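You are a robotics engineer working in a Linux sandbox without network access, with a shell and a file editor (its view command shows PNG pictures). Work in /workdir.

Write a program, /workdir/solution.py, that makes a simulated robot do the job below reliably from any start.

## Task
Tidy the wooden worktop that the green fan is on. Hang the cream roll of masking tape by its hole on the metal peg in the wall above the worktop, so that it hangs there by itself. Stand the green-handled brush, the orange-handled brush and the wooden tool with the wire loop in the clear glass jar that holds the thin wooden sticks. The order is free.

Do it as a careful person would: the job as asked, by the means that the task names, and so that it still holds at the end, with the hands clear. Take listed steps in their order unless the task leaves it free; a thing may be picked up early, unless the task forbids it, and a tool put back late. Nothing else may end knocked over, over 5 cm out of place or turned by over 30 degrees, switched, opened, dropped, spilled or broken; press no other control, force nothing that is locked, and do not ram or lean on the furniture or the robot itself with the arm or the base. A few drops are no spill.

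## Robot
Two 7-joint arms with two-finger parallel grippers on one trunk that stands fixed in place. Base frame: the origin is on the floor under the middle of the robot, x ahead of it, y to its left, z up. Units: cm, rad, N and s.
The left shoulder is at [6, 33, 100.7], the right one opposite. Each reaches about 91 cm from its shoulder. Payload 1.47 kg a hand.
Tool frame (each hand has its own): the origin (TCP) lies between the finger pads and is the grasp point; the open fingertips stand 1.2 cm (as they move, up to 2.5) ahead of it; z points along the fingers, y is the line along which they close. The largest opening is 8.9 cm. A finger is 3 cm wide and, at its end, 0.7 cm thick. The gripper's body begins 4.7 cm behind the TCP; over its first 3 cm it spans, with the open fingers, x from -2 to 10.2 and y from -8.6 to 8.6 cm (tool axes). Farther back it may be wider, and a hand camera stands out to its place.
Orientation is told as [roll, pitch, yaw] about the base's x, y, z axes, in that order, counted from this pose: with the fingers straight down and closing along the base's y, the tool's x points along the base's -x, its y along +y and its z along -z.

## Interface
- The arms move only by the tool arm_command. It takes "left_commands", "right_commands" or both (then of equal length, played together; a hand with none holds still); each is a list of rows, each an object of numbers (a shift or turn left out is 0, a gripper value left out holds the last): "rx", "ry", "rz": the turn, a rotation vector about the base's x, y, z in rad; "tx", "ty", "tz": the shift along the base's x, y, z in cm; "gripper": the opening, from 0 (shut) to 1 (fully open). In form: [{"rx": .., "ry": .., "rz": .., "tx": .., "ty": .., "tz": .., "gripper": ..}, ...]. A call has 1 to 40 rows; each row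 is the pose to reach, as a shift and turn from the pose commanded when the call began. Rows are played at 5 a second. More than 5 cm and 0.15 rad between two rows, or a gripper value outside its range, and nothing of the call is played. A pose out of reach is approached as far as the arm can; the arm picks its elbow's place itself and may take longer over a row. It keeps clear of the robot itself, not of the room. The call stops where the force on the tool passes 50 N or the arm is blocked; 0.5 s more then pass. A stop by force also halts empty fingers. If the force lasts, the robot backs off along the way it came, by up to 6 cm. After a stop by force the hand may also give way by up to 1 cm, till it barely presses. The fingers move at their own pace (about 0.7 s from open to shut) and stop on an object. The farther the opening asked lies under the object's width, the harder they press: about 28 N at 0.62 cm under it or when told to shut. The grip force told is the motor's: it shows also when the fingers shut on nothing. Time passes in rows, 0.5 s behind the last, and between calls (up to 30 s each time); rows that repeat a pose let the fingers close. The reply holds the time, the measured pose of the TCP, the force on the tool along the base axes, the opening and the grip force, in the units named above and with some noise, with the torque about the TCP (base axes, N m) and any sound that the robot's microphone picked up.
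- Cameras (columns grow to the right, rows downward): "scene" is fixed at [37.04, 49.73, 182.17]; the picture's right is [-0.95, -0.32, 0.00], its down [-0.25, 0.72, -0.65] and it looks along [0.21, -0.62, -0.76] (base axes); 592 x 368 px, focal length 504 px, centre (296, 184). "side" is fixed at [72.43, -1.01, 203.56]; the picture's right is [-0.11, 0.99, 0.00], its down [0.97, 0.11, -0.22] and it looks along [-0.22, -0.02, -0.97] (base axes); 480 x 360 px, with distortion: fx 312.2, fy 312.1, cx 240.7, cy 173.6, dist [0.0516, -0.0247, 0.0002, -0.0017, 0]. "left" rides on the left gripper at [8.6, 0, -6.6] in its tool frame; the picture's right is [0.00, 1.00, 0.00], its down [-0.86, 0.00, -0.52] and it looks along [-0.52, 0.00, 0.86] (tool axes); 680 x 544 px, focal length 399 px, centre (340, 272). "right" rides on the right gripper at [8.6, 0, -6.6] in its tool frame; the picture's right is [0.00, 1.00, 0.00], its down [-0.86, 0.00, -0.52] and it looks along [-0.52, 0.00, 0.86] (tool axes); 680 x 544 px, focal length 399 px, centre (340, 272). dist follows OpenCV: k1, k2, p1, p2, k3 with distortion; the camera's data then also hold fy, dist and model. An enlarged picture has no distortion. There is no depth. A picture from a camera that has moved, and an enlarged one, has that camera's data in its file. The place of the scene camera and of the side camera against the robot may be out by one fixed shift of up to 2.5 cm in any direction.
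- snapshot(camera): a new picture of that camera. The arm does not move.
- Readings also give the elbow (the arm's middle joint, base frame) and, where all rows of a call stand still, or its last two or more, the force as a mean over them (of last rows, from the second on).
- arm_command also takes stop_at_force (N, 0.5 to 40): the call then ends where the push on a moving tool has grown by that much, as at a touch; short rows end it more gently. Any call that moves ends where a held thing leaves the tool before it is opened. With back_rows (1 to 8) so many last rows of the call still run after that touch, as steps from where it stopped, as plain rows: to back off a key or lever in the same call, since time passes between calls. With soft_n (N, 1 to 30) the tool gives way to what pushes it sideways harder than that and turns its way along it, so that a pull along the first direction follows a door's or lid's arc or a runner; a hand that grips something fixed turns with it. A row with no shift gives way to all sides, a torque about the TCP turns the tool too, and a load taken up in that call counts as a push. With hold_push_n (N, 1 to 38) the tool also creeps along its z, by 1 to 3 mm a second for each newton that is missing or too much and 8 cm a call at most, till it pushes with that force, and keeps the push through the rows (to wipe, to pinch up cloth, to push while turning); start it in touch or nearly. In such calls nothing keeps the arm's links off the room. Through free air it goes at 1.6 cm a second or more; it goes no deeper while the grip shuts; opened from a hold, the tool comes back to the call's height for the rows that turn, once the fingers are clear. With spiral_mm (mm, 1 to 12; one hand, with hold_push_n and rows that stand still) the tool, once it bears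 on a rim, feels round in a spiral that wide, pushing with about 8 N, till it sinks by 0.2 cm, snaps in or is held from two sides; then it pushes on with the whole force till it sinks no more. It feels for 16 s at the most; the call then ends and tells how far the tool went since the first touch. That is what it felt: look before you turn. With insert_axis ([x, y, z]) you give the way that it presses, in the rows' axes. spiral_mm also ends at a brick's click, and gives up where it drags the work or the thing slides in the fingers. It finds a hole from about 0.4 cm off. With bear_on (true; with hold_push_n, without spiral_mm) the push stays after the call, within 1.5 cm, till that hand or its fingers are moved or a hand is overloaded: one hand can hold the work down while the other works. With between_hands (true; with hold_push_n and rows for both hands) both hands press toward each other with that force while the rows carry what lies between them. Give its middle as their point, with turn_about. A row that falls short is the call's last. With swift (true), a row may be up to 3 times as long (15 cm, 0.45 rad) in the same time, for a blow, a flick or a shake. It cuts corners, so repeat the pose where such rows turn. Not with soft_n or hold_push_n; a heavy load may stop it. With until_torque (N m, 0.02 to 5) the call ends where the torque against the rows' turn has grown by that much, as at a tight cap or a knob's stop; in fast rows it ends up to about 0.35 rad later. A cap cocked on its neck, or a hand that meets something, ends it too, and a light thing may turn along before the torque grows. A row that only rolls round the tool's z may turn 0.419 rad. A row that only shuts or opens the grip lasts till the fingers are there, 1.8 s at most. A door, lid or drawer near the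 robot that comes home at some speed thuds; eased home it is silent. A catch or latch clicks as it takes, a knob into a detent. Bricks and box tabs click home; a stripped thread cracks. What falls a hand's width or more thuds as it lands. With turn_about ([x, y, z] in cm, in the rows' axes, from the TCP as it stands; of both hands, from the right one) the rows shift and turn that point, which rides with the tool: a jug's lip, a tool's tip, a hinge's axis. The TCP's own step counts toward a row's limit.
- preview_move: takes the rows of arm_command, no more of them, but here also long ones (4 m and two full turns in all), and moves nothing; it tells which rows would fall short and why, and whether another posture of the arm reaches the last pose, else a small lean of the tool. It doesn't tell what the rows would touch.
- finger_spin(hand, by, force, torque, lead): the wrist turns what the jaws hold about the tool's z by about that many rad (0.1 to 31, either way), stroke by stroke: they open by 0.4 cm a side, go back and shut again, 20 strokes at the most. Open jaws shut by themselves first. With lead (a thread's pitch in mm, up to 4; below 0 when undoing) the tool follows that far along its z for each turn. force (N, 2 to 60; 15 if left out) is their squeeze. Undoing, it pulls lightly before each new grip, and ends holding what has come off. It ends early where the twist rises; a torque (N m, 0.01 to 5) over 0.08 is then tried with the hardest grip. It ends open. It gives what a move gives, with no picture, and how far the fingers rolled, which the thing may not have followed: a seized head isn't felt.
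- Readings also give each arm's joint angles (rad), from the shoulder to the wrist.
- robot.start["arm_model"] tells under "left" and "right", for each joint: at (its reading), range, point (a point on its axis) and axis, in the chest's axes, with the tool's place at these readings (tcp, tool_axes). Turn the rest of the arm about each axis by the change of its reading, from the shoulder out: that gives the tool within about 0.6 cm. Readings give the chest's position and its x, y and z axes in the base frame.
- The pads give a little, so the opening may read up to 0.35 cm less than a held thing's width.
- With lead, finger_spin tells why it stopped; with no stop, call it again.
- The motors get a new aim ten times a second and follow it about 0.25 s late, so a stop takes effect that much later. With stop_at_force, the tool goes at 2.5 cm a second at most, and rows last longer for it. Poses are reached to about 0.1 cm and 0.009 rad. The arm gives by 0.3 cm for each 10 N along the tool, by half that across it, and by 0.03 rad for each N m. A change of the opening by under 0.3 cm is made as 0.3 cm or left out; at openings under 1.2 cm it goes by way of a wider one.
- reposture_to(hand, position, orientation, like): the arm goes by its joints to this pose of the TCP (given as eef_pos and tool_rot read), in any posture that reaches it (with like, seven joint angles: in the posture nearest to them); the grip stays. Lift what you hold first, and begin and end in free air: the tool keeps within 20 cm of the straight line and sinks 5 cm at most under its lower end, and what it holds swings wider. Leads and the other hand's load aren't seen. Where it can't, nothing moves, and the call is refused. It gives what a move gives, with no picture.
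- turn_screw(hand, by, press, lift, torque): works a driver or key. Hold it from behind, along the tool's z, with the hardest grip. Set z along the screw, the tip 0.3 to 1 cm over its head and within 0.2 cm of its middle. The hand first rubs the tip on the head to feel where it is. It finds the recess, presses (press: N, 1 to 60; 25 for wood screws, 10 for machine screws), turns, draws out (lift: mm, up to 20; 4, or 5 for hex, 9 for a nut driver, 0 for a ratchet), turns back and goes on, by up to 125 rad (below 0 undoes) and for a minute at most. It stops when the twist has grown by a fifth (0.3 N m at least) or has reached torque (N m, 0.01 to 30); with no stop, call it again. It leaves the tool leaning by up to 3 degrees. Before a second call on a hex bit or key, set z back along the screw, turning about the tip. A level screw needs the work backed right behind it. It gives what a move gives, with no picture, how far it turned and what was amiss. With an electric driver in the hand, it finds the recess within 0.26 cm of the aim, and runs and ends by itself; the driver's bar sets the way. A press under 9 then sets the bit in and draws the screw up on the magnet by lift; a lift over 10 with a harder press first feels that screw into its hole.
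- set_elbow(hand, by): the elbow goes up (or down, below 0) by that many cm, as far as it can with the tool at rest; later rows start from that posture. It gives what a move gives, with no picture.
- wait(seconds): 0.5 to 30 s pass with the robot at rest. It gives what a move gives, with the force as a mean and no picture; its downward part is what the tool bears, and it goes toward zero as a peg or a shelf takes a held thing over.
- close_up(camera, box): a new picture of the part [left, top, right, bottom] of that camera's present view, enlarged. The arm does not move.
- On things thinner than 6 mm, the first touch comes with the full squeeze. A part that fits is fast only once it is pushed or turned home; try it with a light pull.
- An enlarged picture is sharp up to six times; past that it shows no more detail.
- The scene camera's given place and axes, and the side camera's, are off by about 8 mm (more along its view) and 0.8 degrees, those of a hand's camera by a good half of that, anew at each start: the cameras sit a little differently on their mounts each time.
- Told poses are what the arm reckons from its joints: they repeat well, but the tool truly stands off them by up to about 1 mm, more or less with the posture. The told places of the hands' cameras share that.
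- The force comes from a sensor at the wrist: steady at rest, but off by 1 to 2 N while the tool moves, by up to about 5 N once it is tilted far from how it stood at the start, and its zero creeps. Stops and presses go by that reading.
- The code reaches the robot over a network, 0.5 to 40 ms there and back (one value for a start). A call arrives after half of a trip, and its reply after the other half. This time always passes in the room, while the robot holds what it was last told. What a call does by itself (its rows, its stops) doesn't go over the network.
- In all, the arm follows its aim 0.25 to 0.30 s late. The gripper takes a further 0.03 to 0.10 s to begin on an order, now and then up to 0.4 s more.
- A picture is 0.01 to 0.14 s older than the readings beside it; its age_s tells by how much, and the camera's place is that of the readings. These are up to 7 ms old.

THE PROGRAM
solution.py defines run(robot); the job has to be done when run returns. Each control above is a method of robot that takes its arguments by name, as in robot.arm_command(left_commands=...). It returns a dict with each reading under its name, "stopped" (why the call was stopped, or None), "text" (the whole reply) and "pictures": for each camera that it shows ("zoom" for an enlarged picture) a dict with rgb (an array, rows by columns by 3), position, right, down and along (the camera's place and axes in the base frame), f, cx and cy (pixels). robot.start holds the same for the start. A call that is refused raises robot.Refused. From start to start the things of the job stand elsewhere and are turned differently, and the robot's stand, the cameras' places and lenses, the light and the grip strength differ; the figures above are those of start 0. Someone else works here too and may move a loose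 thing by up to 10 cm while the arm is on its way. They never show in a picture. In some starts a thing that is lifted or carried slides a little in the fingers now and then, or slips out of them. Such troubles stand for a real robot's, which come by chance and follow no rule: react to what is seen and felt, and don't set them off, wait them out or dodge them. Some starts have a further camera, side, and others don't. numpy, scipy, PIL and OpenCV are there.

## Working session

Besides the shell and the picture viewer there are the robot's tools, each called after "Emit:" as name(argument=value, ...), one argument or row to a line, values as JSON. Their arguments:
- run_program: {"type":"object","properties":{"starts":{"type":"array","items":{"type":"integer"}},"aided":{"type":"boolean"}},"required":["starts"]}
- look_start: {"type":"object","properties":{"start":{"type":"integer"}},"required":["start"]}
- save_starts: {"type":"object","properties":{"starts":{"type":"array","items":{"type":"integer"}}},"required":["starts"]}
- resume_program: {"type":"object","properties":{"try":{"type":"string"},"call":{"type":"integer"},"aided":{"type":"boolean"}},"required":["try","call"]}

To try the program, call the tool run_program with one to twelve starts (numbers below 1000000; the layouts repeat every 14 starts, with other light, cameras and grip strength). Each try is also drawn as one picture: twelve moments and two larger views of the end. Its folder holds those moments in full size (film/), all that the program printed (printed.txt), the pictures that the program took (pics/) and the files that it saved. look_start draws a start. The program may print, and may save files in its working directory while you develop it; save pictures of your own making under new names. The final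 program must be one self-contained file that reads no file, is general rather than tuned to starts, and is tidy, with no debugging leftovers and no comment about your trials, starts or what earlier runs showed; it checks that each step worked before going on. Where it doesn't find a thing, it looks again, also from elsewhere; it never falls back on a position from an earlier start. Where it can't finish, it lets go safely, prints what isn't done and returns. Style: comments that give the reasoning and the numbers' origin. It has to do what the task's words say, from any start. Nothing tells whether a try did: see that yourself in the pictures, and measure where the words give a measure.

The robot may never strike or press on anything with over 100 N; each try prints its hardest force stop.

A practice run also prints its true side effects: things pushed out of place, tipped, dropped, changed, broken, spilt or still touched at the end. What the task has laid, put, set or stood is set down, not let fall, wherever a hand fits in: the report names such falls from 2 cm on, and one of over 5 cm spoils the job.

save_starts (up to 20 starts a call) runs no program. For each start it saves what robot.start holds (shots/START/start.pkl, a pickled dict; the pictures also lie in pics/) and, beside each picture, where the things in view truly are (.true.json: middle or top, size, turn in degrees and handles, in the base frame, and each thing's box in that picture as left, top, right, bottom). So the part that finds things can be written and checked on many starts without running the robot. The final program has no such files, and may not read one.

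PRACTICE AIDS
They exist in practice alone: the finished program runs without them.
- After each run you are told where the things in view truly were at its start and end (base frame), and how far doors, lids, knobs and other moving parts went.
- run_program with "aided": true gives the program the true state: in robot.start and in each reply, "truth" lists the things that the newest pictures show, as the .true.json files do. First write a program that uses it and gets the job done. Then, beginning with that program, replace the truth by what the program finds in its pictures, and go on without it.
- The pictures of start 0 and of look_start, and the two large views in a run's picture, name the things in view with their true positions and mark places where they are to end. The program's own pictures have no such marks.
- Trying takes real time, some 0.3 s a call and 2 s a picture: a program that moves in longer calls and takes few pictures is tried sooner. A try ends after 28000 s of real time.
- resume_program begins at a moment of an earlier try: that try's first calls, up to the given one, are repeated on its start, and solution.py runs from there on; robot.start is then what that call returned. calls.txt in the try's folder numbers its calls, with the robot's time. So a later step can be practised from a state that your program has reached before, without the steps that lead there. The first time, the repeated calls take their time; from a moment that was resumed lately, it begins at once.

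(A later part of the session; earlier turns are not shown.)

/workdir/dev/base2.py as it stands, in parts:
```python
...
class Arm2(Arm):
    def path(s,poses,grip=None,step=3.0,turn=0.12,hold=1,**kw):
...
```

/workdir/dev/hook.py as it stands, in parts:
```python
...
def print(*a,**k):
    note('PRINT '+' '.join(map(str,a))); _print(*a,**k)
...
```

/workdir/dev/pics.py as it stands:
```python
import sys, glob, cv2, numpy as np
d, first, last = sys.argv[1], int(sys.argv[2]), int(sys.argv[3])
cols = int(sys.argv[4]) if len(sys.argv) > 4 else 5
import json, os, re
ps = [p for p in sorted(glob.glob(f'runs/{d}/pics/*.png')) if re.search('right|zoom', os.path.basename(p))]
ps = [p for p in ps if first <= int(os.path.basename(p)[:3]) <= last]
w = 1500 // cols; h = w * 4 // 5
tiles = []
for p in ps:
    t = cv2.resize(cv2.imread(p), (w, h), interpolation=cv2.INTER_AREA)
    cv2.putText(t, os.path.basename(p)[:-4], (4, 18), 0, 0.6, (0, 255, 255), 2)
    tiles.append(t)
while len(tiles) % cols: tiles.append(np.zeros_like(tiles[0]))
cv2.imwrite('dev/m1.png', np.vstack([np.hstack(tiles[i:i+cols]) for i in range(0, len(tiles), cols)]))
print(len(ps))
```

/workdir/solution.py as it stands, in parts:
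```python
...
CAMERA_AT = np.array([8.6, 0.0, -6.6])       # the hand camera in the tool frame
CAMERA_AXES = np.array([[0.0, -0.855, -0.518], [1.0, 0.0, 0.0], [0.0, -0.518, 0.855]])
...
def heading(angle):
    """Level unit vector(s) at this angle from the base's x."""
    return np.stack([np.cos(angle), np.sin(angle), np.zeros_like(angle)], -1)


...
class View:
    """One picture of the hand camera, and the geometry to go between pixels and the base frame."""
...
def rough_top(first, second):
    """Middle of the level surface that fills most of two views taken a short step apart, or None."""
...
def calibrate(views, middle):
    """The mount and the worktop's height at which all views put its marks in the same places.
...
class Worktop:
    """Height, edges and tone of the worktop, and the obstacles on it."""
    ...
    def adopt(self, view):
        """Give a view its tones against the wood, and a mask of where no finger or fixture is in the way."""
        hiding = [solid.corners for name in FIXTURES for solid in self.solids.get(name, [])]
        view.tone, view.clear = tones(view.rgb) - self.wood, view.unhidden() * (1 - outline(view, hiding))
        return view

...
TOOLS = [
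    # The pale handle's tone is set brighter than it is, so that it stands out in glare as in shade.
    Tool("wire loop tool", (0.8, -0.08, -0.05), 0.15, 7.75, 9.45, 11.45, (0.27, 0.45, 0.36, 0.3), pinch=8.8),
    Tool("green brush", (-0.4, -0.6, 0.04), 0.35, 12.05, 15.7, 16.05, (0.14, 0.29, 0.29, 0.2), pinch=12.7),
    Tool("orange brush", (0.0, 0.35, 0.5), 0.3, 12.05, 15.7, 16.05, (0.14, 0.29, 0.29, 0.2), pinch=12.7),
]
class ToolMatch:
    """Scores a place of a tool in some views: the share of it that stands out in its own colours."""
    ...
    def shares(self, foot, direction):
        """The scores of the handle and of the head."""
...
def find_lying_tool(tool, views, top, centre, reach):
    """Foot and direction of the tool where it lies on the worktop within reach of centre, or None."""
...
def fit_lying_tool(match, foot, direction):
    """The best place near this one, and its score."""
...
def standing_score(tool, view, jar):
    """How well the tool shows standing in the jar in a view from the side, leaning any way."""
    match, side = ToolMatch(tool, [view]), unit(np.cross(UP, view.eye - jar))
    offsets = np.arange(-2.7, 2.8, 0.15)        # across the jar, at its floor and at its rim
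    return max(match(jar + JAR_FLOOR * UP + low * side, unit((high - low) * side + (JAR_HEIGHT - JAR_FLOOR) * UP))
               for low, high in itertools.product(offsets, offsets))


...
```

Emit:
run_program(
  starts=[31400,27183,16180,14142,17320,22361,57722,69315,86603,41421,73205,23607],
)

```text
start 31400: the program ran to its end; ended at 537 s after 279 calls; force stops 0; side effects: none; picture: runs/023_start31400/film.png
truly, at the start (base frame, cm): masking tape roll middle [48.8, -27.0, 87.9], turned -90.0 degrees; wall peg top [76.5, 0.0, 127.5], turned -90.0 degrees; worn green brush middle [36.0, 2.7, 87.3], turned -13.0 degrees; stick jar top [44.8, -46.0, 87.5], turned -90.0 degrees; worn orange brush middle [51.5, -4.1, 87.3], turned -116.0 degrees; wire loop tool middle [62.0, -25.0, 87.4], turned -177.0 degrees; tap spout middle [66.7, 37.5, 113.0], turned to 0.0 degrees (shut 0.0, open 60.0)
truly, at the end (base frame, cm): masking tape roll middle [76.7, -0.1, 123.5], turned -84.0 degrees; wall peg top [76.5, 0.0, 127.5], turned -90.0 degrees; worn green brush middle [44.6, -46.7, 94.9], turned 73.0 degrees; stick jar top [44.8, -46.0, 87.5], turned -90.0 degrees; worn orange brush middle [44.7, -46.0, 95.2], turned 84.0 degrees; wire loop tool middle [45.8, -46.0, 93.0], turned -95.0 degrees; tap spout middle [66.7, 37.5, 113.0], turned to 0.0 degrees (shut 0.0, open 60.0); fan rotor middle [62.8, -10.0, 100.5], turned to -0.0 degrees (shut 0.0, open 360.0); wooden dowel middle [43.6, -46.4, 94.4], turned -162.0 degrees; wooden dowel middle [44.0, -46.6, 94.4], turned -161.0 degrees; wooden dowel middle [44.3, -47.7, 95.0], turned -157.0 degrees; wooden dowel middle [45.2, -47.3, 94.4], turned -36.0 degrees; stick jar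 middle [44.8, -46.0, 92.3], turned -90.0 degrees; small drying fan middle [63.0, -10.0, 98.0], turned -90.0 degrees; small rings drawer middle [65.5, -34.7, 93.6], slid to 0.0 (shut 0.0, open 8.5); dial middle [32.0, -48.0, 91.8], turned to 0.0 degrees (shut 0.0, open 355.0)
truly, parts that move: tap spout turns from 0 (shut) to 60 (open) degrees: 0 at the start, 0 to 0 on the way, 0 at the end; fan rotor turns from 0 (shut) to 360 (open) degrees: -0 at the start, -0 to -0 on the way, -0 at the end; fan switch slides from 0 (shut) to 14 (open) mm: 0 at the start, 0 to 0 on the way, 0 at the end; small rings drawer slides from 0 (shut) to 85 (open) mm: 0 at the start, 0 to 0 on the way, 0 at the end; small beads drawer slides from 0 (shut) to 85 (open) mm: 0 at the start, 0 to 0 on the way, 0 at the end; dial turns from 0 (shut) to 355 (open) degrees: 0 at the start, 0 to 0 on the way, 0 at the end; small bells drawer slides from 0 (shut) to 85 (open) mm: 0 at the start, 0 to 0 on the way, 0 at the end; small hooks drawer slides from 0 (shut) to 85 (open) mm: 0 at the start, 0 to 0 on the way, 0 at the end

start 27183: the program ran to its end; ended at 566 s after 300 calls; force stops 0; side effects: none; picture: runs/023_start27183/film.png
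truly, at the start (base frame, cm): masking tape roll middle [53.8, -22.0, 87.9], turned -90.0 degrees; wall peg top [81.5, 5.0, 127.5], turned -90.0 degrees; worn green brush middle [36.5, -9.6, 87.3], turned -173.0 degrees; stick jar top [49.8, -41.0, 87.5], turned -90.0 degrees; worn orange brush middle [54.7, -5.1, 87.3], turned 77.0 degrees; wire loop tool middle [55.8, -32.9, 87.4], turned 18.0 degrees; tap spout middle [71.7, 42.5, 113.0], turned to 0.0 degrees (shut 0.0, open 60.0)
truly, at the end (base frame, cm): masking tape roll middle [81.8, 5.0, 123.5], turned -88.0 degrees; wall peg top [81.5, 5.0, 127.5], turned -90.0 degrees; worn green brush middle [50.1, -41.8, 94.9], turned 77.0 degrees; stick jar top [49.8, -41.0, 87.5], turned -90.0 degrees; worn orange brush middle [50.1, -41.2, 95.1], turned 85.0 degrees; wire loop tool middle [49.3, -40.3, 93.1], turned -106.0 degrees; tap spout middle [71.7, 42.5, 113.0], turned to 0.0 degrees (shut 0.0, open 60.0); fan rotor middle [67.8, -5.0, 100.5], turned to -0.0 degrees (shut 0.0, open 360.0); wooden dowel middle [48.7, -41.2, 94.4], turned -157.0 degrees; wooden dowel middle [49.0, -41.5, 94.3], turned -157.0 degrees; wooden dowel middle [49.3, -42.6, 95.0], turned -156.0 degrees; wooden dowel middle [50.1, -42.2, 94.4], turned -38.0 degrees; stick jar middle [49.8, -41.0, 92.3], turned -90.0 degrees; small drying fan middle [68.0, -5.0, 98.0], turned -90.0 degrees; small rings drawer middle [70.5, -29.7, 93.6], slid to 0.0 (shut 0.0, open 8.5); dial middle [37.0, -43.0, 91.8], turned to 0.0 degrees (shut 0.0, open 355.0)
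truly, parts that move: tap spout turns from 0 (shut) to 60 (open) degrees: 0 at the start, 0 to 0 on the way, 0 at the end; fan rotor turns from 0 (shut) to 360 (open) degrees: -0 at the start, -0 to -0 on the way, -0 at the end; dial turns from 0 (shut) to 355 (open) degrees: 0 at the start, 0 to 0 on the way, 0 at the end; small rings drawer slides from 0 (shut) to 85 (open) mm: 0 at the start, 0 to 0 on the way, 0 at the end; fan switch slides from 0 (shut) to 14 (open) mm: 0 at the start, 0 to 0 on the way, 0 at the end; small beads drawer slides from 0 (shut) to 85 (open) mm: 0 at the start, 0 to 0 on the way, 0 at the end; small bells drawer slides from 0 (shut) to 85 (open) mm: 0 at the start, 0 to 0 on the way, 0 at the end; small hooks drawer slides from 0 (shut) to 85 (open) mm: 0 at the start, 0 to 0 on the way, 0 at the end

start 16180: the program ran to its end; ended at 440 s after 236 calls; force stops 0; side effects: none; picture: runs/023_start16180/film.png
truly, at the start (base frame, cm): masking tape roll middle [58.8, -22.0, 87.9], turned -90.0 degrees; wall peg top [86.5, 5.0, 127.5], turned -90.0 degrees; worn green brush middle [58.1, -4.6, 87.3], turned 71.0 degrees; stick jar top [54.8, -41.0, 87.5], turned -90.0 degrees; worn orange brush middle [41.3, -4.6, 87.3], turned 79.0 degrees; wire loop tool middle [62.5, -32.3, 87.4], turned -36.0 degrees; tap spout middle [76.7, 42.5, 113.0], turned to 0.0 degrees (shut 0.0, open 60.0)
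truly, at the end (base frame, cm): masking tape roll middle [85.4, 5.0, 123.6], turned -80.0 degrees; wall peg top [86.5, 5.0, 127.5], turned -90.0 degrees; worn green brush middle [54.9, -41.9, 94.9], turned 75.0 degrees; stick jar top [54.8, -41.0, 87.5], turned -90.0 degrees; worn orange brush middle [54.4, -41.5, 95.0], turned 72.0 degrees; wire loop tool middle [53.8, -40.4, 93.1], turned -127.0 degrees; tap spout middle [76.7, 42.5, 113.0], turned to 0.0 degrees (shut 0.0, open 60.0); fan rotor middle [72.8, -5.0, 100.5], turned to -0.0 degrees (shut 0.0, open 360.0); wooden dowel middle [53.7, -41.3, 94.4], turned -160.0 degrees; wooden dowel middle [54.0, -41.6, 94.4], turned -159.0 degrees; wooden dowel middle [54.3, -42.6, 95.0], turned -156.0 degrees; wooden dowel middle [55.2, -42.2, 94.4], turned -38.0 degrees; stick jar middle [54.8, -41.0, 92.3], turned -90.0 degrees; small drying fan middle [73.0, -5.0, 98.0], turned -90.0 degrees; small rings drawer middle [75.5, -29.7, 93.6], slid to 0.0 (shut 0.0, open 8.5); dial middle [42.0, -43.0, 91.8], turned to 0.0 degrees (shut 0.0, open 355.0)
truly, parts that move: tap spout turns from 0 (shut) to 60 (open) degrees: 0 at the start, 0 to 0 on the way, 0 at the end; fan rotor turns from 0 (shut) to 360 (open) degrees: -0 at the start, -0 to -0 on the way, -0 at the end; fan switch slides from 0 (shut) to 14 (open) mm: 0 at the start, 0 to 0 on the way, 0 at the end; small rings drawer slides from 0 (shut) to 85 (open) mm: 0 at the start, 0 to 0 on the way, 0 at the end; small beads drawer slides from 0 (shut) to 85 (open) mm: 0 at the start, 0 to 0 on the way, 0 at the end; dial turns from 0 (shut) to 355 (open) degrees: 0 at the start, 0 to 0 on the way, 0 at the end; small bells drawer slides from 0 (shut) to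 85 (open) mm: 0 at the start, 0 to 0 on the way, 0 at the end; small hooks drawer slides from 0 (shut) to 85 (open) mm: 0 at the start, 0 to 0 on the way, 0 at the end

start 14142: the program ran to its end; ended at 512 s after 280 calls; force stops 0; side effects: none; picture: runs/023_start14142/film.png
truly, at the start (base frame, cm): masking tape roll middle [53.8, -27.0, 87.9], turned -90.0 degrees; wall peg top [81.5, 0.0, 127.5], turned -90.0 degrees; worn green brush middle [44.9, -3.0, 87.3], turned 123.0 degrees; stick jar top [49.8, -46.0, 87.5], turned -90.0 degrees; worn orange brush middle [40.4, -19.9, 87.3], turned -108.0 degrees; wire loop tool middle [51.8, -35.7, 87.4], turned 178.0 degrees; tap spout middle [71.7, 37.5, 113.0], turned to 0.0 degrees (shut 0.0, open 60.0)
truly, at the end (base frame, cm): masking tape roll middle [81.3, 0.0, 123.4], turned -87.0 degrees; wall peg top [81.5, 0.0, 127.5], turned -90.0 degrees; worn green brush middle [51.4, -46.7, 95.1], turned 96.0 degrees; stick jar top [49.8, -46.0, 87.5], turned -90.0 degrees; worn orange brush middle [50.9, -46.3, 95.1], turned 93.0 degrees; wire loop tool middle [50.2, -45.9, 92.9], turned -83.0 degrees; fan rotor middle [67.8, -10.0, 100.5], turned to -0.0 degrees (shut 0.0, open 360.0); wooden dowel middle [48.6, -46.3, 94.5], turned -161.0 degrees; wooden dowel middle [49.0, -46.6, 94.4], turned -158.0 degrees; wooden dowel middle [49.3, -47.6, 95.0], turned -156.0 degrees; wooden dowel middle [50.1, -47.2, 94.4], turned -37.0 degrees; tap spout middle [71.7, 37.5, 113.0], turned to 0.0 degrees (shut 0.0, open 60.0); stick jar middle [49.8, -46.0, 92.3], turned -90.0 degrees; small drying fan middle [68.0, -10.0, 98.0], turned -90.0 degrees; small rings drawer middle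 [70.5, -34.7, 93.6], slid to 0.0 (shut 0.0, open 8.5); dial middle [37.0, -48.0, 91.8], turned to 0.0 degrees (shut 0.0, open 355.0)
truly, parts that move: tap spout turns from 0 (shut) to 60 (open) degrees: 0 at the start, 0 to 0 on the way, 0 at the end; fan rotor turns from 0 (shut) to 360 (open) degrees: -0 at the start, -0 to -0 on the way, -0 at the end; fan switch slides from 0 (shut) to 14 (open) mm: 0 at the start, 0 to 0 on the way, 0 at the end; dial turns from 0 (shut) to 355 (open) degrees: 0 at the start, 0 to 0 on the way, 0 at the end; small rings drawer slides from 0 (shut) to 85 (open) mm: 0 at the start, 0 to 0 on the way, 0 at the end; small beads drawer slides from 0 (shut) to 85 (open) mm: 0 at the start, 0 to 0 on the way, 0 at the end; small bells drawer slides from 0 (shut) to 85 (open) mm: 0 at the start, 0 to 0 on the way, 0 at the end; small hooks drawer slides from 0 (shut) to 85 (open) mm: 0 at the start, 0 to 0 on the way, 0 at the end
Setback with the roll of tape: stopped in row 5 (right hand): the held thing left the tool; the commanded pose is now the measured one

start 17320: the program ran to its end; ended at 519 s after 275 calls; force stops 0; side effects: none; picture: runs/023_start17320/film.png
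truly, at the start (base frame, cm): masking tape roll middle [53.8, -27.0, 87.9], turned -90.0 degrees; wall peg top [81.5, 0.0, 127.5], turned -90.0 degrees; worn green brush middle [44.9, -3.0, 87.3], turned 123.0 degrees; stick jar top [49.8, -46.0, 87.5], turned -90.0 degrees; worn orange brush middle [40.4, -19.9, 87.3], turned -108.0 degrees; wire loop tool middle [51.8, -35.7, 87.4], turned 178.0 degrees; tap spout middle [71.7, 37.5, 113.0], turned to 0.0 degrees (shut 0.0, open 60.0)
truly, at the end (base frame, cm): masking tape roll middle [81.4, 0.0, 123.4], turned -86.0 degrees; wall peg top [81.5, 0.0, 127.5], turned -90.0 degrees; worn green brush middle [50.0, -46.9, 94.8], turned 92.0 degrees; stick jar top [49.8, -46.0, 87.5], turned -90.0 degrees; worn orange brush middle [50.3, -45.1, 95.5], turned 75.0 degrees; wire loop tool middle [50.8, -46.2, 93.1], turned -95.0 degrees; tap spout middle [71.7, 37.5, 113.0], turned to 0.0 degrees (shut 0.0, open 60.0); fan rotor middle [67.8, -10.0, 100.5], turned to -0.0 degrees (shut 0.0, open 360.0); wooden dowel middle [48.7, -46.4, 94.4], turned -165.0 degrees; wooden dowel middle [49.1, -46.7, 94.3], turned -163.0 degrees; wooden dowel middle [49.3, -47.7, 95.0], turned -159.0 degrees; wooden dowel middle [50.1, -47.3, 94.4], turned -34.0 degrees; stick jar middle [49.8, -46.0, 92.3], turned -90.0 degrees; small drying fan middle [68.0, -10.0, 98.0], turned -90.0 degrees; small rings drawer middle [70.5, -34.7, 93.6], slid to 0.0 (shut 0.0, open 8.5); dial middle [37.0, -48.0, 91.8], turned to 0.0 degrees (shut 0.0, open 355.0)
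truly, parts that move: tap spout turns from 0 (shut) to 60 (open) degrees: 0 at the start, 0 to 0 on the way, 0 at the end; fan rotor turns from 0 (shut) to 360 (open) degrees: -0 at the start, -0 to -0 on the way, -0 at the end; fan switch slides from 0 (shut) to 14 (open) mm: 0 at the start, 0 to 0 on the way, 0 at the end; dial turns from 0 (shut) to 355 (open) degrees: 0 at the start, 0 to 0 on the way, 0 at the end; small rings drawer slides from 0 (shut) to 85 (open) mm: 0 at the start, 0 to 0 on the way, 0 at the end; small beads drawer slides from 0 (shut) to 85 (open) mm: 0 at the start, 0 to 0 on the way, 0 at the end; small bells drawer slides from 0 (shut) to 85 (open) mm: 0 at the start, 0 to 0 on the way, 0 at the end; small hooks drawer slides from 0 (shut) to 85 (open) mm: 0 at the start, 0 to 0 on the way, 0 at the end

start 22361: the program ran to its end; ended at 528 s after 279 calls; force stops 0; side effects: none; picture: runs/023_start22361/film.png
truly, at the start (base frame, cm): masking tape roll middle [53.8, -22.0, 87.9], turned -90.0 degrees; wall peg top [81.5, 5.0, 127.5], turned -90.0 degrees; worn green brush middle [36.4, 6.2, 87.3], turned -177.0 degrees; stick jar top [49.8, -41.0, 87.5], turned -90.0 degrees; worn orange brush middle [64.1, 7.6, 87.3], turned 168.0 degrees; wire loop tool middle [59.2, -37.9, 87.4], turned 70.0 degrees; tap spout middle [71.7, 42.5, 113.0], turned to 0.0 degrees (shut 0.0, open 60.0)
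truly, at the end (base frame, cm): masking tape roll middle [81.9, 4.9, 123.4], turned -85.0 degrees; wall peg top [81.5, 5.0, 127.5], turned -90.0 degrees; worn green brush middle [51.4, -41.8, 95.2], turned 106.0 degrees; stick jar top [49.8, -41.0, 87.5], turned -90.0 degrees; worn orange brush middle [50.3, -39.9, 95.5], turned 55.0 degrees; wire loop tool middle [50.3, -40.8, 92.9], turned -68.0 degrees; tap spout middle [71.7, 42.5, 113.0], turned to 0.0 degrees (shut 0.0, open 60.0); fan rotor middle [67.8, -5.0, 100.5], turned to -0.0 degrees (shut 0.0, open 360.0); wooden dowel middle [48.6, -41.4, 94.4], turned -159.0 degrees; wooden dowel middle [49.1, -41.6, 94.3], turned -157.0 degrees; wooden dowel middle [49.3, -42.7, 95.0], turned -156.0 degrees; wooden dowel middle [49.9, -42.2, 94.4], turned -45.0 degrees; stick jar middle [49.8, -41.0, 92.3], turned -90.0 degrees; small drying fan middle [68.0, -5.0, 98.0], turned -90.0 degrees; small rings drawer middle [70.5, -29.7, 93.6], slid to 0.0 (shut 0.0, open 8.5); dial middle [37.0, -43.0, 91.8], turned to 0.0 degrees (shut 0.0, open 355.0)
truly, parts that move: tap spout turns from 0 (shut) to 60 (open) degrees: 0 at the start, 0 to 0 on the way, 0 at the end; fan rotor turns from 0 (shut) to 360 (open) degrees: -0 at the start, -0 to -0 on the way, -0 at the end; fan switch slides from 0 (shut) to 14 (open) mm: 0 at the start, 0 to 0 on the way, 0 at the end; dial turns from 0 (shut) to 355 (open) degrees: 0 at the start, 0 to 0 on the way, 0 at the end; small rings drawer slides from 0 (shut) to 85 (open) mm: 0 at the start, 0 to 0 on the way, 0 at the end; small beads drawer slides from 0 (shut) to 85 (open) mm: 0 at the start, 0 to 0 on the way, 0 at the end; small bells drawer slides from 0 (shut) to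 85 (open) mm: 0 at the start, 0 to 0 on the way, 0 at the end; small hooks drawer slides from 0 (shut) to 85 (open) mm: 0 at the start, 0 to 0 on the way, 0 at the end

start 57722: the program ran to its end; ended at 457 s after 246 calls; force stops 0; side effects: none; picture: runs/023_start57722/film.png
truly, at the start (base frame, cm): masking tape roll middle [58.8, -27.0, 87.9], turned -90.0 degrees; wall peg top [86.5, 0.0, 127.5], turned -90.0 degrees; worn green brush middle [53.2, -17.9, 87.3], turned -166.0 degrees; stick jar top [54.8, -46.0, 87.5], turned -90.0 degrees; worn orange brush middle [47.6, 1.0, 87.3], turned 127.0 degrees; wire loop tool middle [46.2, -37.4, 87.4], turned 149.0 degrees
truly, at the end (base frame, cm): masking tape roll middle [86.5, 0.0, 123.5], turned -72.0 degrees; wall peg top [86.5, 0.0, 127.5], turned -90.0 degrees; worn green brush middle [55.1, -46.8, 94.9], turned 91.0 degrees; stick jar top [54.8, -46.0, 87.5], turned -90.0 degrees; worn orange brush middle [55.7, -46.6, 95.0], turned 97.0 degrees; wire loop tool middle [46.2, -37.4, 87.4], turned 149.0 degrees; fan rotor middle [72.8, -10.0, 100.5], turned to -0.0 degrees (shut 0.0, open 360.0); wooden dowel middle [53.7, -46.3, 94.4], turned -157.0 degrees; wooden dowel middle [54.0, -46.6, 94.4], turned -155.0 degrees; wooden dowel middle [54.3, -47.6, 95.0], turned -156.0 degrees; wooden dowel middle [55.2, -47.2, 94.4], turned -38.0 degrees; stick jar middle [54.8, -46.0, 92.3], turned -90.0 degrees; small drying fan middle [73.0, -10.0, 98.0], turned -90.0 degrees; small rings drawer middle [75.5, -34.7, 93.6], slid to 0.0 (shut 0.0, open 8.5); dial middle [42.0, -48.0, 91.8], turned to 0.0 degrees (shut 0.0, open 355.0); fan switch middle [69.2, -9.3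, 89.6], slid to 0.0 (shut 0.0, open 1.4)
truly, parts that move: fan rotor turns from 0 (shut) to 360 (open) degrees: -0 at the start, -0 to -0 on the way, -0 at the end; fan switch slides from 0 (shut) to 14 (open) mm: 0 at the start, 0 to 0 on the way, 0 at the end; small rings drawer slides from 0 (shut) to 85 (open) mm: 0 at the start, 0 to 0 on the way, 0 at the end; dial turns from 0 (shut) to 355 (open) degrees: 0 at the start, 0 to 0 on the way, 0 at the end; tap spout turns from 0 (shut) to 60 (open) degrees: 0 at the start, 0 to 0 on the way, 0 at the end; small beads drawer slides from 0 (shut) to 85 (open) mm: 0 at the start, 0 to 0 on the way, 0 at the end; small bells drawer slides from 0 (shut) to 85 (open) mm: 0 at the start, 0 to 0 on the way, 0 at the end; small hooks drawer slides from 0 (shut) to 85 (open) mm: 0 at the start, 0 to 0 on the way, 0 at the end
Setback with the roll of tape: the roll is no longer where it was seen

start 69315: the program ran to its end; ended at 646 s after 346 calls; force stops 0; side effects: none; picture: runs/023_start69315/film.png
truly, at the start (base frame, cm): masking tape roll middle [53.8, -22.0, 87.9], turned -90.0 degrees; wall peg top [81.5, 5.0, 127.5], turned -90.0 degrees; worn green brush middle [47.1, 6.1, 87.3], turned 144.0 degrees; stick jar top [49.8, -41.0, 87.5], turned -90.0 degrees; worn orange brush middle [34.9, -13.6, 87.3], turned 7.0 degrees; wire loop tool middle [59.6, -38.8, 87.4], turned 110.0 degrees; tap spout middle [71.7, 42.5, 113.0], turned to 0.0 degrees (shut 0.0, open 60.0)
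truly, at the end (base frame, cm): masking tape roll middle [82.2, 4.9, 123.4], turned -73.0 degrees; wall peg top [81.5, 5.0, 127.5], turned -90.0 degrees; worn green brush middle [50.5, -41.8, 95.1], turned 106.0 degrees; stick jar top [49.8, -41.0, 87.5], turned -90.0 degrees; worn orange brush middle [51.3, -41.8, 95.2], turned 111.0 degrees; wire loop tool middle [49.4, -40.5, 93.0], turned -104.0 degrees; fan rotor middle [67.8, -5.0, 100.5], turned to -0.0 degrees (shut 0.0, open 360.0); wooden dowel middle [48.7, -41.4, 94.4], turned -161.0 degrees; wooden dowel middle [49.1, -41.7, 94.4], turned -157.0 degrees; wooden dowel middle [49.3, -42.7, 95.0], turned -157.0 degrees; wooden dowel middle [50.2, -42.2, 94.4], turned -36.0 degrees; tap spout middle [71.7, 42.5, 113.0], turned to 0.0 degrees (shut 0.0, open 60.0); stick jar middle [49.8, -41.0, 92.3], turned -90.0 degrees; small drying fan middle [68.0, -5.0, 98.0], turned -90.0 degrees; small rings drawer middle [70.5, -29.7, 93.6], slid to 0.0 (shut 0.0, open 8.5); dial middle [37.0, -43.0, 91.8], turned to 0.0 degrees (shut 0.0, open 355.0)
truly, parts that move: tap spout turns from 0 (shut) to 60 (open) degrees: 0 at the start, 0 to 0 on the way, 0 at the end; fan rotor turns from 0 (shut) to 360 (open) degrees: -0 at the start, -0 to -0 on the way, -0 at the end; fan switch slides from 0 (shut) to 14 (open) mm: 0 at the start, 0 to 0 on the way, 0 at the end; dial turns from 0 (shut) to 355 (open) degrees: 0 at the start, 0 to 0 on the way, 0 at the end; small rings drawer slides from 0 (shut) to 85 (open) mm: 0 at the start, 0 to 0 on the way, 0 at the end; small beads drawer slides from 0 (shut) to 85 (open) mm: 0 at the start, 0 to 0 on the way, 0 at the end; small bells drawer slides from 0 (shut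) to 85 (open) mm: 0 at the start, 0 to 0 on the way, 0 at the end; small hooks drawer slides from 0 (shut) to 85 (open) mm: 0 at the start, 0 to 0 on the way, 0 at the end
Setback with the roll of tape: the roll is not seen in the hand

start 86603: the program ran to its end; ended at 494 s after 265 calls; force stops 0; side effects: none; picture: runs/023_start86603/film.png
truly, at the start (base frame, cm): masking tape roll middle [53.8, -22.0, 87.9], turned -90.0 degrees; wall peg top [81.5, 5.0, 127.5], turned -90.0 degrees; worn green brush middle [42.3, 5.0, 87.3], turned 82.0 degrees; stick jar top [49.8, -41.0, 87.5], turned -90.0 degrees; worn orange brush middle [44.7, -14.1, 87.3], turned -78.0 degrees; wire loop tool middle [52.0, -31.9, 87.4], turned 174.0 degrees; tap spout middle [71.7, 42.5, 113.0], turned to 0.0 degrees (shut 0.0, open 60.0)
truly, at the end (base frame, cm): masking tape roll middle [81.8, 4.9, 123.4], turned -86.0 degrees; wall peg top [81.5, 5.0, 127.5], turned -90.0 degrees; worn green brush middle [49.9, -41.8, 94.9], turned 67.0 degrees; stick jar top [49.8, -41.0, 87.5], turned -90.0 degrees; worn orange brush middle [50.1, -41.2, 95.1], turned 82.0 degrees; wire loop tool middle [49.4, -40.5, 93.0], turned -101.0 degrees; tap spout middle [71.7, 42.5, 113.0], turned to 0.0 degrees (shut 0.0, open 60.0); fan rotor middle [67.8, -5.0, 100.5], turned to -0.0 degrees (shut 0.0, open 360.0); wooden dowel middle [48.6, -41.4, 94.5], turned -160.0 degrees; wooden dowel middle [49.1, -41.6, 94.3], turned -156.0 degrees; wooden dowel middle [49.3, -42.6, 95.0], turned -156.0 degrees; wooden dowel middle [50.2, -42.2, 94.4], turned -39.0 degrees; stick jar middle [49.8, -41.0, 92.3], turned -90.0 degrees; small drying fan middle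 [68.0, -5.0, 98.0], turned -90.0 degrees; small rings drawer middle [70.5, -29.7, 93.6], slid to 0.0 (shut 0.0, open 8.5); dial middle [37.0, -43.0, 91.8], turned to 0.0 degrees (shut 0.0, open 355.0)
truly, parts that move: tap spout turns from 0 (shut) to 60 (open) degrees: 0 at the start, 0 to 0 on the way, 0 at the end; fan rotor turns from 0 (shut) to 360 (open) degrees: -0 at the start, -0 to -0 on the way, -0 at the end; fan switch slides from 0 (shut) to 14 (open) mm: 0 at the start, 0 to 0 on the way, 0 at the end; dial turns from 0 (shut) to 355 (open) degrees: 0 at the start, 0 to 0 on the way, 0 at the end; small rings drawer slides from 0 (shut) to 85 (open) mm: 0 at the start, 0 to 0 on the way, 0 at the end; small beads drawer slides from 0 (shut) to 85 (open) mm: 0 at the start, 0 to 0 on the way, 0 at the end; small bells drawer slides from 0 (shut) to 85 (open) mm: 0 at the start, 0 to 0 on the way, 0 at the end; small hooks drawer slides from 0 (shut) to 85 (open) mm: 0 at the start, 0 to 0 on the way, 0 at the end

start 41421: the program ran to its end; ended at 694 s after 357 calls; force stops 0; side effects: none; picture: runs/023_start41421/film.png
truly, at the start (base frame, cm): masking tape roll middle [53.8, -22.0, 87.9], turned -90.0 degrees; wall peg top [81.5, 5.0, 127.5], turned -90.0 degrees; worn green brush middle [36.5, -9.6, 87.3], turned -173.0 degrees; stick jar top [49.8, -41.0, 87.5], turned -90.0 degrees; worn orange brush middle [54.7, -5.1, 87.3], turned 77.0 degrees; wire loop tool middle [55.8, -32.9, 87.4], turned 18.0 degrees; tap spout middle [71.7, 42.5, 113.0], turned to 0.0 degrees (shut 0.0, open 60.0)
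truly, at the end (base frame, cm): masking tape roll middle [81.8, 5.0, 123.5], turned -87.0 degrees; wall peg top [81.5, 5.0, 127.5], turned -90.0 degrees; worn green brush middle [49.9, -41.8, 95.0], turned 84.0 degrees; stick jar top [49.8, -41.0, 87.5], turned -90.0 degrees; worn orange brush middle [49.9, -41.1, 95.1], turned 84.0 degrees; wire loop tool middle [50.8, -40.8, 93.0], turned -89.0 degrees; fan rotor middle [67.8, -5.0, 100.5], turned to -0.0 degrees (shut 0.0, open 360.0); wooden dowel middle [48.6, -41.4, 94.5], turned -164.0 degrees; wooden dowel middle [49.0, -41.6, 94.4], turned -162.0 degrees; wooden dowel middle [49.3, -42.7, 95.0], turned -157.0 degrees; wooden dowel middle [50.1, -42.2, 94.4], turned -35.0 degrees; tap spout middle [71.7, 42.5, 113.0], turned to 0.0 degrees (shut 0.0, open 60.0); stick jar middle [49.8, -41.0, 92.3], turned -90.0 degrees; small drying fan middle [68.0, -5.0, 98.0], turned -90.0 degrees; small rings drawer middle [70.5, -29.7, 93.6], slid to 0.0 (shut 0.0, open 8.5); dial middle [37.0, -43.0, 91.8], turned to 0.0 degrees (shut 0.0, open 355.0)
truly, parts that move: tap spout turns from 0 (shut) to 60 (open) degrees: 0 at the start, 0 to 0 on the way, 0 at the end; fan rotor turns from 0 (shut) to 360 (open) degrees: -0 at the start, -0 to -0 on the way, -0 at the end; fan switch slides from 0 (shut) to 14 (open) mm: 0 at the start, 0 to 0 on the way, 0 at the end; small rings drawer slides from 0 (shut) to 85 (open) mm: 0 at the start, 0 to 0 on the way, 0 at the end; dial turns from 0 (shut) to 355 (open) degrees: 0 at the start, 0 to 0 on the way, 0 at the end; small beads drawer slides from 0 (shut) to 85 (open) mm: 0 at the start, 0 to 0 on the way, 0 at the end; small bells drawer slides from 0 (shut) to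 85 (open) mm: 0 at the start, 0 to 0 on the way, 0 at the end; small hooks drawer slides from 0 (shut) to 85 (open) mm: 0 at the start, 0 to 0 on the way, 0 at the end
Setback with the roll of tape: stopped in row 7 (right hand): the held thing left the tool; the commanded pose is now the measured one

start 73205: the program ran to its end; ended at 508 s after 269 calls; force stops 0; side effects: none; picture: runs/023_start73205/film.png
truly, at the start (base frame, cm): masking tape roll middle [53.8, -22.0, 87.9], turned -90.0 degrees; wall peg top [81.5, 5.0, 127.5], turned -90.0 degrees; worn green brush middle [42.3, 5.0, 87.3], turned 82.0 degrees; stick jar top [49.8, -41.0, 87.5], turned -90.0 degrees; worn orange brush middle [44.7, -14.1, 87.3], turned -78.0 degrees; wire loop tool middle [52.0, -31.9, 87.4], turned 174.0 degrees; tap spout middle [71.7, 42.5, 113.0], turned to 0.0 degrees (shut 0.0, open 60.0)
truly, at the end (base frame, cm): masking tape roll middle [82.0, 4.9, 123.4], turned -85.0 degrees; wall peg top [81.5, 5.0, 127.5], turned -90.0 degrees; worn green brush middle [50.0, -41.9, 94.9], turned 87.0 degrees; stick jar top [49.8, -41.0, 87.5], turned -90.0 degrees; worn orange brush middle [49.4, -41.5, 94.9], turned 80.0 degrees; wire loop tool middle [50.7, -40.9, 93.0], turned -94.0 degrees; fan rotor middle [67.8, -5.0, 100.5], turned to -0.0 degrees (shut 0.0, open 360.0); wooden dowel middle [48.6, -41.4, 94.4], turned -165.0 degrees; wooden dowel middle [49.0, -41.7, 94.4], turned -163.0 degrees; wooden dowel middle [49.3, -42.7, 95.0], turned -158.0 degrees; wooden dowel middle [50.1, -42.3, 94.4], turned -32.0 degrees; tap spout middle [71.7, 42.5, 113.0], turned to 0.0 degrees (shut 0.0, open 60.0); stick jar middle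 [49.8, -41.0, 92.3], turned -90.0 degrees; small drying fan middle [68.0, -5.0, 98.0], turned -90.0 degrees; small rings drawer middle [70.5, -29.7, 93.6], slid to 0.0 (shut 0.0, open 8.5); dial middle [37.0, -43.0, 91.8], turned to 0.0 degrees (shut 0.0, open 355.0)
truly, parts that move: tap spout turns from 0 (shut) to 60 (open) degrees: 0 at the start, 0 to 0 on the way, 0 at the end; fan rotor turns from 0 (shut) to 360 (open) degrees: -0 at the start, -0 to -0 on the way, -0 at the end; fan switch slides from 0 (shut) to 14 (open) mm: 0 at the start, 0 to 0 on the way, 0 at the end; small rings drawer slides from 0 (shut) to 85 (open) mm: 0 at the start, 0 to 0 on the way, 0 at the end; dial turns from 0 (shut) to 355 (open) degrees: 0 at the start, 0 to 0 on the way, 0 at the end; small beads drawer slides from 0 (shut) to 85 (open) mm: 0 at the start, 0 to 0 on the way, 0 at the end; small bells drawer slides from 0 (shut) to 85 (open) mm: 0 at the start, 0 to 0 on the way, 0 at the end; small hooks drawer slides from 0 (shut) to 85 (open) mm: 0 at the start, 0 to 0 on the way, 0 at the end

start 23607: the program ran to its end; ended at 676 s after 365 calls; force stops 0; side effects: none; picture: runs/023_start23607/film.png
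truly, at the start (base frame, cm): masking tape roll middle [53.8, -22.0, 87.9], turned -90.0 degrees; wall peg top [81.5, 5.0, 127.5], turned -90.0 degrees; worn green brush middle [36.4, 6.2, 87.3], turned -177.0 degrees; stick jar top [49.8, -41.0, 87.5], turned -90.0 degrees; worn orange brush middle [64.1, 7.6, 87.3], turned 168.0 degrees; wire loop tool middle [59.2, -37.9, 87.4], turned 70.0 degrees; tap spout middle [71.7, 42.5, 113.0], turned to 0.0 degrees (shut 0.0, open 60.0)
truly, at the end (base frame, cm): masking tape roll middle [81.5, 5.0, 123.5], turned -91.0 degrees; wall peg top [81.5, 5.0, 127.5], turned -90.0 degrees; worn green brush middle [50.1, -41.8, 94.9], turned 77.0 degrees; stick jar top [49.8, -41.0, 87.5], turned -90.0 degrees; worn orange brush middle [49.6, -41.4, 95.0], turned 74.0 degrees; wire loop tool middle [48.9, -40.7, 93.1], turned -156.0 degrees; fan rotor middle [67.8, -5.0, 100.5], turned to -0.0 degrees (shut 0.0, open 360.0); wooden dowel middle [48.6, -41.5, 94.5], turned -162.0 degrees; wooden dowel middle [49.1, -41.6, 94.3], turned -156.0 degrees; wooden dowel middle [49.3, -42.6, 94.9], turned -156.0 degrees; wooden dowel middle [50.2, -42.2, 94.4], turned -38.0 degrees; tap spout middle [71.7, 42.5, 113.0], turned to 0.0 degrees (shut 0.0, open 60.0); stick jar middle [49.8, -41.0, 92.3], turned -90.0 degrees; small drying fan middle [68.0, -5.0, 98.0], turned -90.0 degrees; small rings drawer middle [70.5, -29.7, 93.6], slid to 0.0 (shut 0.0, open 8.5); dial middle [37.0, -43.0, 91.8], turned to 0.0 degrees (shut 0.0, open 355.0)
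truly, parts that move: tap spout turns from 0 (shut) to 60 (open) degrees: 0 at the start, 0 to 0 on the way, 0 at the end; fan rotor turns from 0 (shut) to 360 (open) degrees: -0 at the start, -0 to -0 on the way, -0 at the end; fan switch slides from 0 (shut) to 14 (open) mm: 0 at the start, 0 to 0 on the way, 0 at the end; small rings drawer slides from 0 (shut) to 85 (open) mm: 0 at the start, 0 to 0 on the way, 0 at the end; dial turns from 0 (shut) to 355 (open) degrees: 0 at the start, 0 to 0 on the way, 0 at the end; small beads drawer slides from 0 (shut) to 85 (open) mm: 0 at the start, 0 to 0 on the way, 0 at the end; small bells drawer slides from 0 (shut) to 85 (open) mm: 0 at the start, 0 to 0 on the way, 0 at the end; small hooks drawer slides from 0 (shut) to 85 (open) mm: 0 at the start, 0 to 0 on the way, 0 at the end
Setback with the roll of tape: the roll is no longer where it was seen
Setback with the roll of tape: stopped in row 14 (right hand): the held thing left the tool; the commanded pose is now the measured one
```

```bash
cd /workdir && ls runs/023_start57722/pics | grep png | tr '\n' ' '; python dev/pics.py 023_start57722 60 130 4
```

```text
000_left.png 000_right.png 000_scene.png 000_side.png 002_right.png 005_right.png 008_right.png 013_right.png 019_right.png 023_right.png 028_right.png 032_right.png 033_zoom.png 038_right.png 043_right.png 046_right.png 050_zoom.png 053_zoom.png 062_right.png 069_right.png 073_right.png 079_right.png 084_right.png 089_right.png 093_right.png 094_zoom.png 099_zoom.png 103_zoom.png 109_right.png 110_zoom.png 116_right.png 119_right.png 125_right.png 144_right.png 147_right.png 154_right.png 165_right.png 166_right.png 171_right.png 178_zoom.png 183_right.png 184_zoom.png 189_right.png 192_right.png 199_right.png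 209_right.png 210_right.png 214_right.png 221_zoom.png 227_right.png 232_right.png 236_right.png 250_zoom.png 254_zoom.png 257_zoom.png 260_zoom.png 263_zoom.png 268_zoom.png 272_zoom.png 275_zoom.png 278_zoom.png 281_zoom.png 15
```

View /workdir/dev/m1.png

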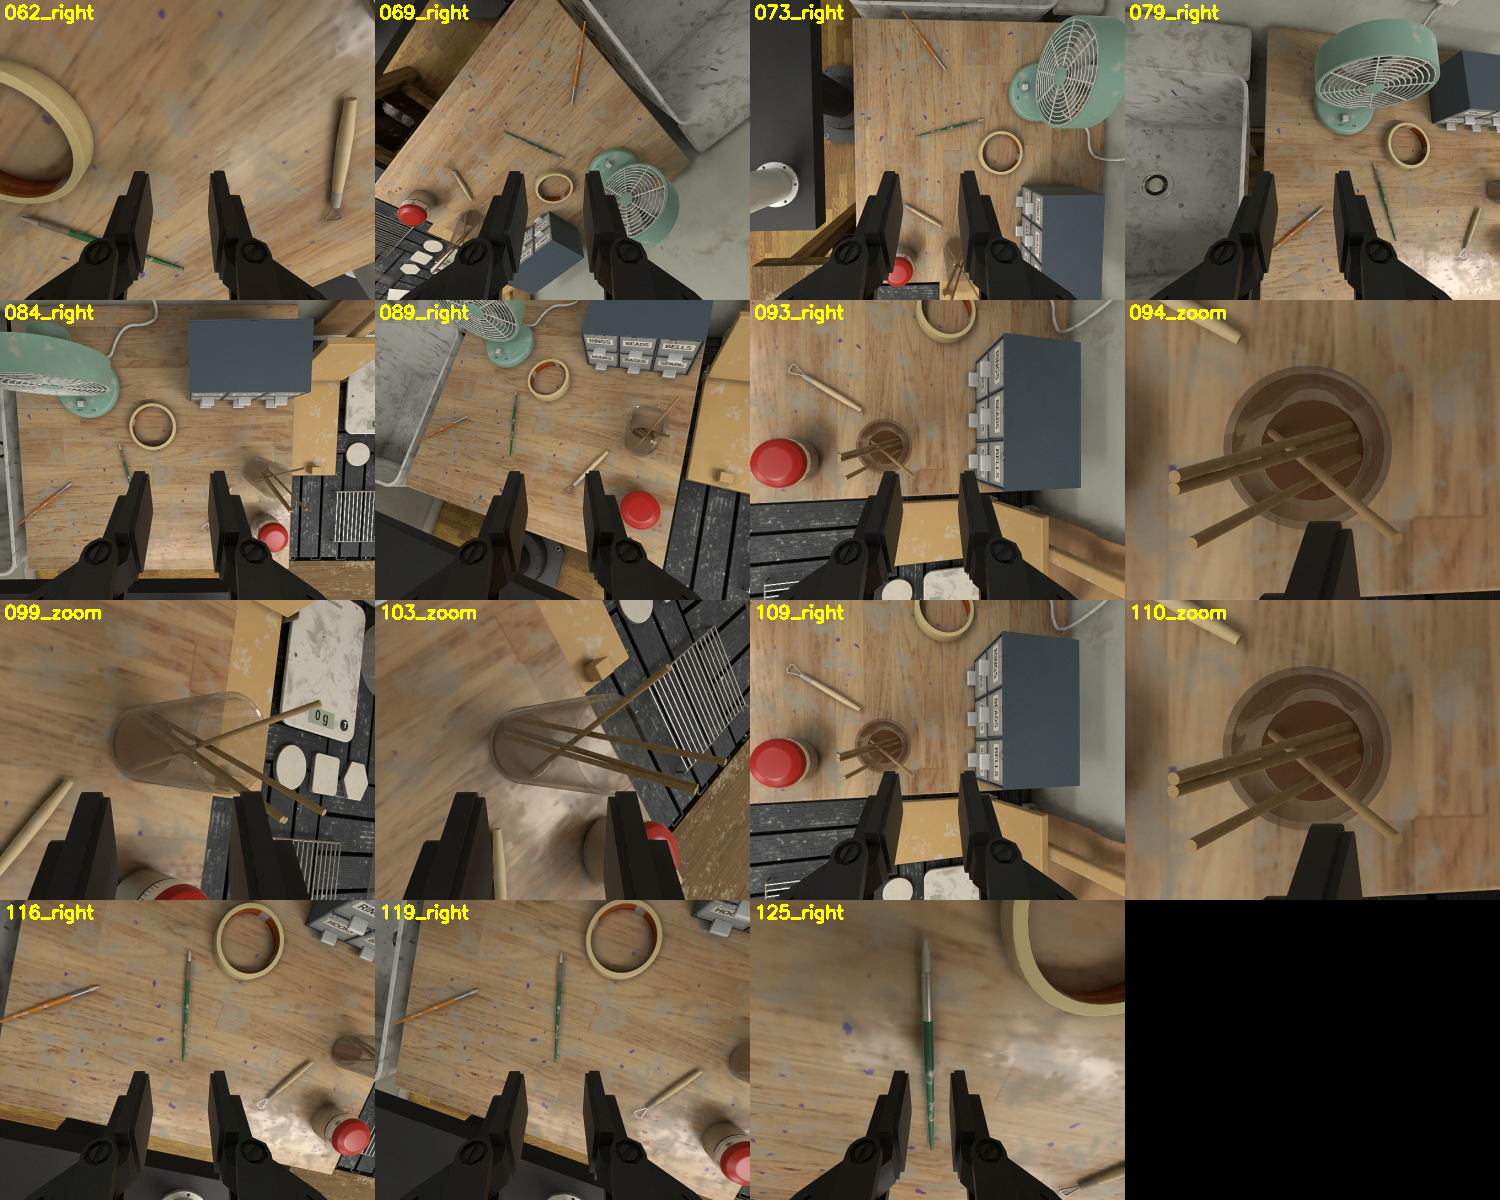

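```bash
cd /workdir && cat > dev/replay.py <<'EOF'
import json, sys, glob, os, re
import numpy as np, cv2
exec(open('solution.py').read())
def load(path, opening, mount=np.zeros(6)):
    m = json.load(open(path[:-4] + '.json'))
    m['rgb'] = cv2.imread(path)[..., ::-1]
    cam = np.column_stack([m['right'], m['down'], m['along']])
    tool = Rotation.from_matrix(cam @ CAMERA_AXES.T).as_matrix()
    pos = np.array(m['position']) - tool @ CAMERA_AT
    v = View(m, (pos, tool), opening, mount); v.path = path
    return v
def pic(d, i):
    return [p for p in glob.glob(f'runs/{d}/pics/{i:03d}_*.png') if re.search('right|zoom', os.path.basename(p))][0]
def first_survey(d):
    ps = sorted(glob.glob(f'runs/{d}/pics/*_right.png'))[1:]
    z0 = int(os.path.basename(sorted(glob.glob(f'runs/{d}/pics/*_zoom.png'))[0])[:3])
    ps = [p for p in ps if int(os.path.basename(p)[:3]) < z0][:-1]
    views = [load(p, 8.88) for p in ps[:7]]
    middle = rough_top(*views[:2]) + (9, 0, 0)
    mount, z, marks = calibrate(views, middle)
    return Worktop(views, z, marks), mount, views
EOF
cat > dev/t_57722.py <<'EOF'
exec(open('dev/replay.py').read())
d = '023_start57722'
top, mount, views = first_survey(d)
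print(top.z, top.low, top.high)
tool = TOOLS[0]
true = np.array([46.2, -37.4, 87.45]); direction = heading(np.radians(149))
second = [top.adopt(load(pic(d, i), 3.2, mount)) for i in (69, 73, 79, 84, 89)]
for name, vs in (('first', views), ('second', second)):
    print(name, find_lying_tool(tool, vs, top, top.middle, 34))
    m = ToolMatch(tool, vs)
    place, s = fit_lying_tool(m, true - direction * 5.7, direction)
    print('  at truth', place, s, m.shares(*place))
    for v in vs: print('    ', v.path[-13:], ToolMatch(tool, [v]).shares(*place).round(2))
jar = np.array([54.8, -46, top.z])
for i in (99, 103, 268, 272, 275):
    v = top.adopt(load(pic(d, i), 3.2, mount)); print(i, round(standing_score(tool, v, jar), 2))
EOF
python dev/t_57722.py
```

```text
86.95649586286588 [ 32.1219231  -54.15168764] [89.6219231   5.84831236]
first (array([ 51.13308334, -40.3180146 ,  87.40649586]), array([-0.85161769,  0.52416344,  0.        ]))
  at truth (array([ 51.15350223, -40.3215747 ,  87.45      ]), array([-0.85110579,  0.52499422,  0.        ])) 0.6693590242306424 [0.64168764 0.795508  ]
     002_right.png [0.83 0.87]
     005_right.png [0.76 0.88]
     008_right.png [0.29 0.8 ]
     013_right.png [0.69 0.73]
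     019_right.png [-0.05  0.  ]
     023_right.png [0.62 0.65]
     028_right.png [0.94 0.85]
second None
  at truth (array([ 51.16794218, -40.34219222,  87.45      ]), array([-0.84987999,  0.52697629,  0.        ])) 0.47016575489790136 [0.42731769 0.66550253]
     069_right.png [0.43 0.8 ]
     073_right.png [0.69 0.64]
     079_right.png [-0.06  0.33]
     084_right.png [0. 0.]
     089_right.png [0.36 0.58]
99 0.27
103 0.61
268 0.0
272 0.17
275 0.33
```

```bash
cd /workdir && ls runs/023_start69315/pics | grep png | tr '\n' ' ' | cut -c1-520; python dev/pics.py 023_start69315 54 80 3
```

```text
000_left.png 000_right.png 000_scene.png 000_side.png 002_right.png 005_right.png 008_right.png 013_right.png 019_right.png 024_right.png 029_right.png 033_right.png 034_zoom.png 039_right.png 044_right.png 047_right.png 051_zoom.png 054_zoom.png 063_right.png 068_right.png 073_right.png 078_right.png 083_right.png 097_right.png 101_right.png 107_right.png 111_right.png 116_right.png 121_right.png 122_zoom.png 126_right.png 127_zoom.png 131_right.png 134_right.png 141_right.png 160_right.png 163_right.png 170_right
5
```

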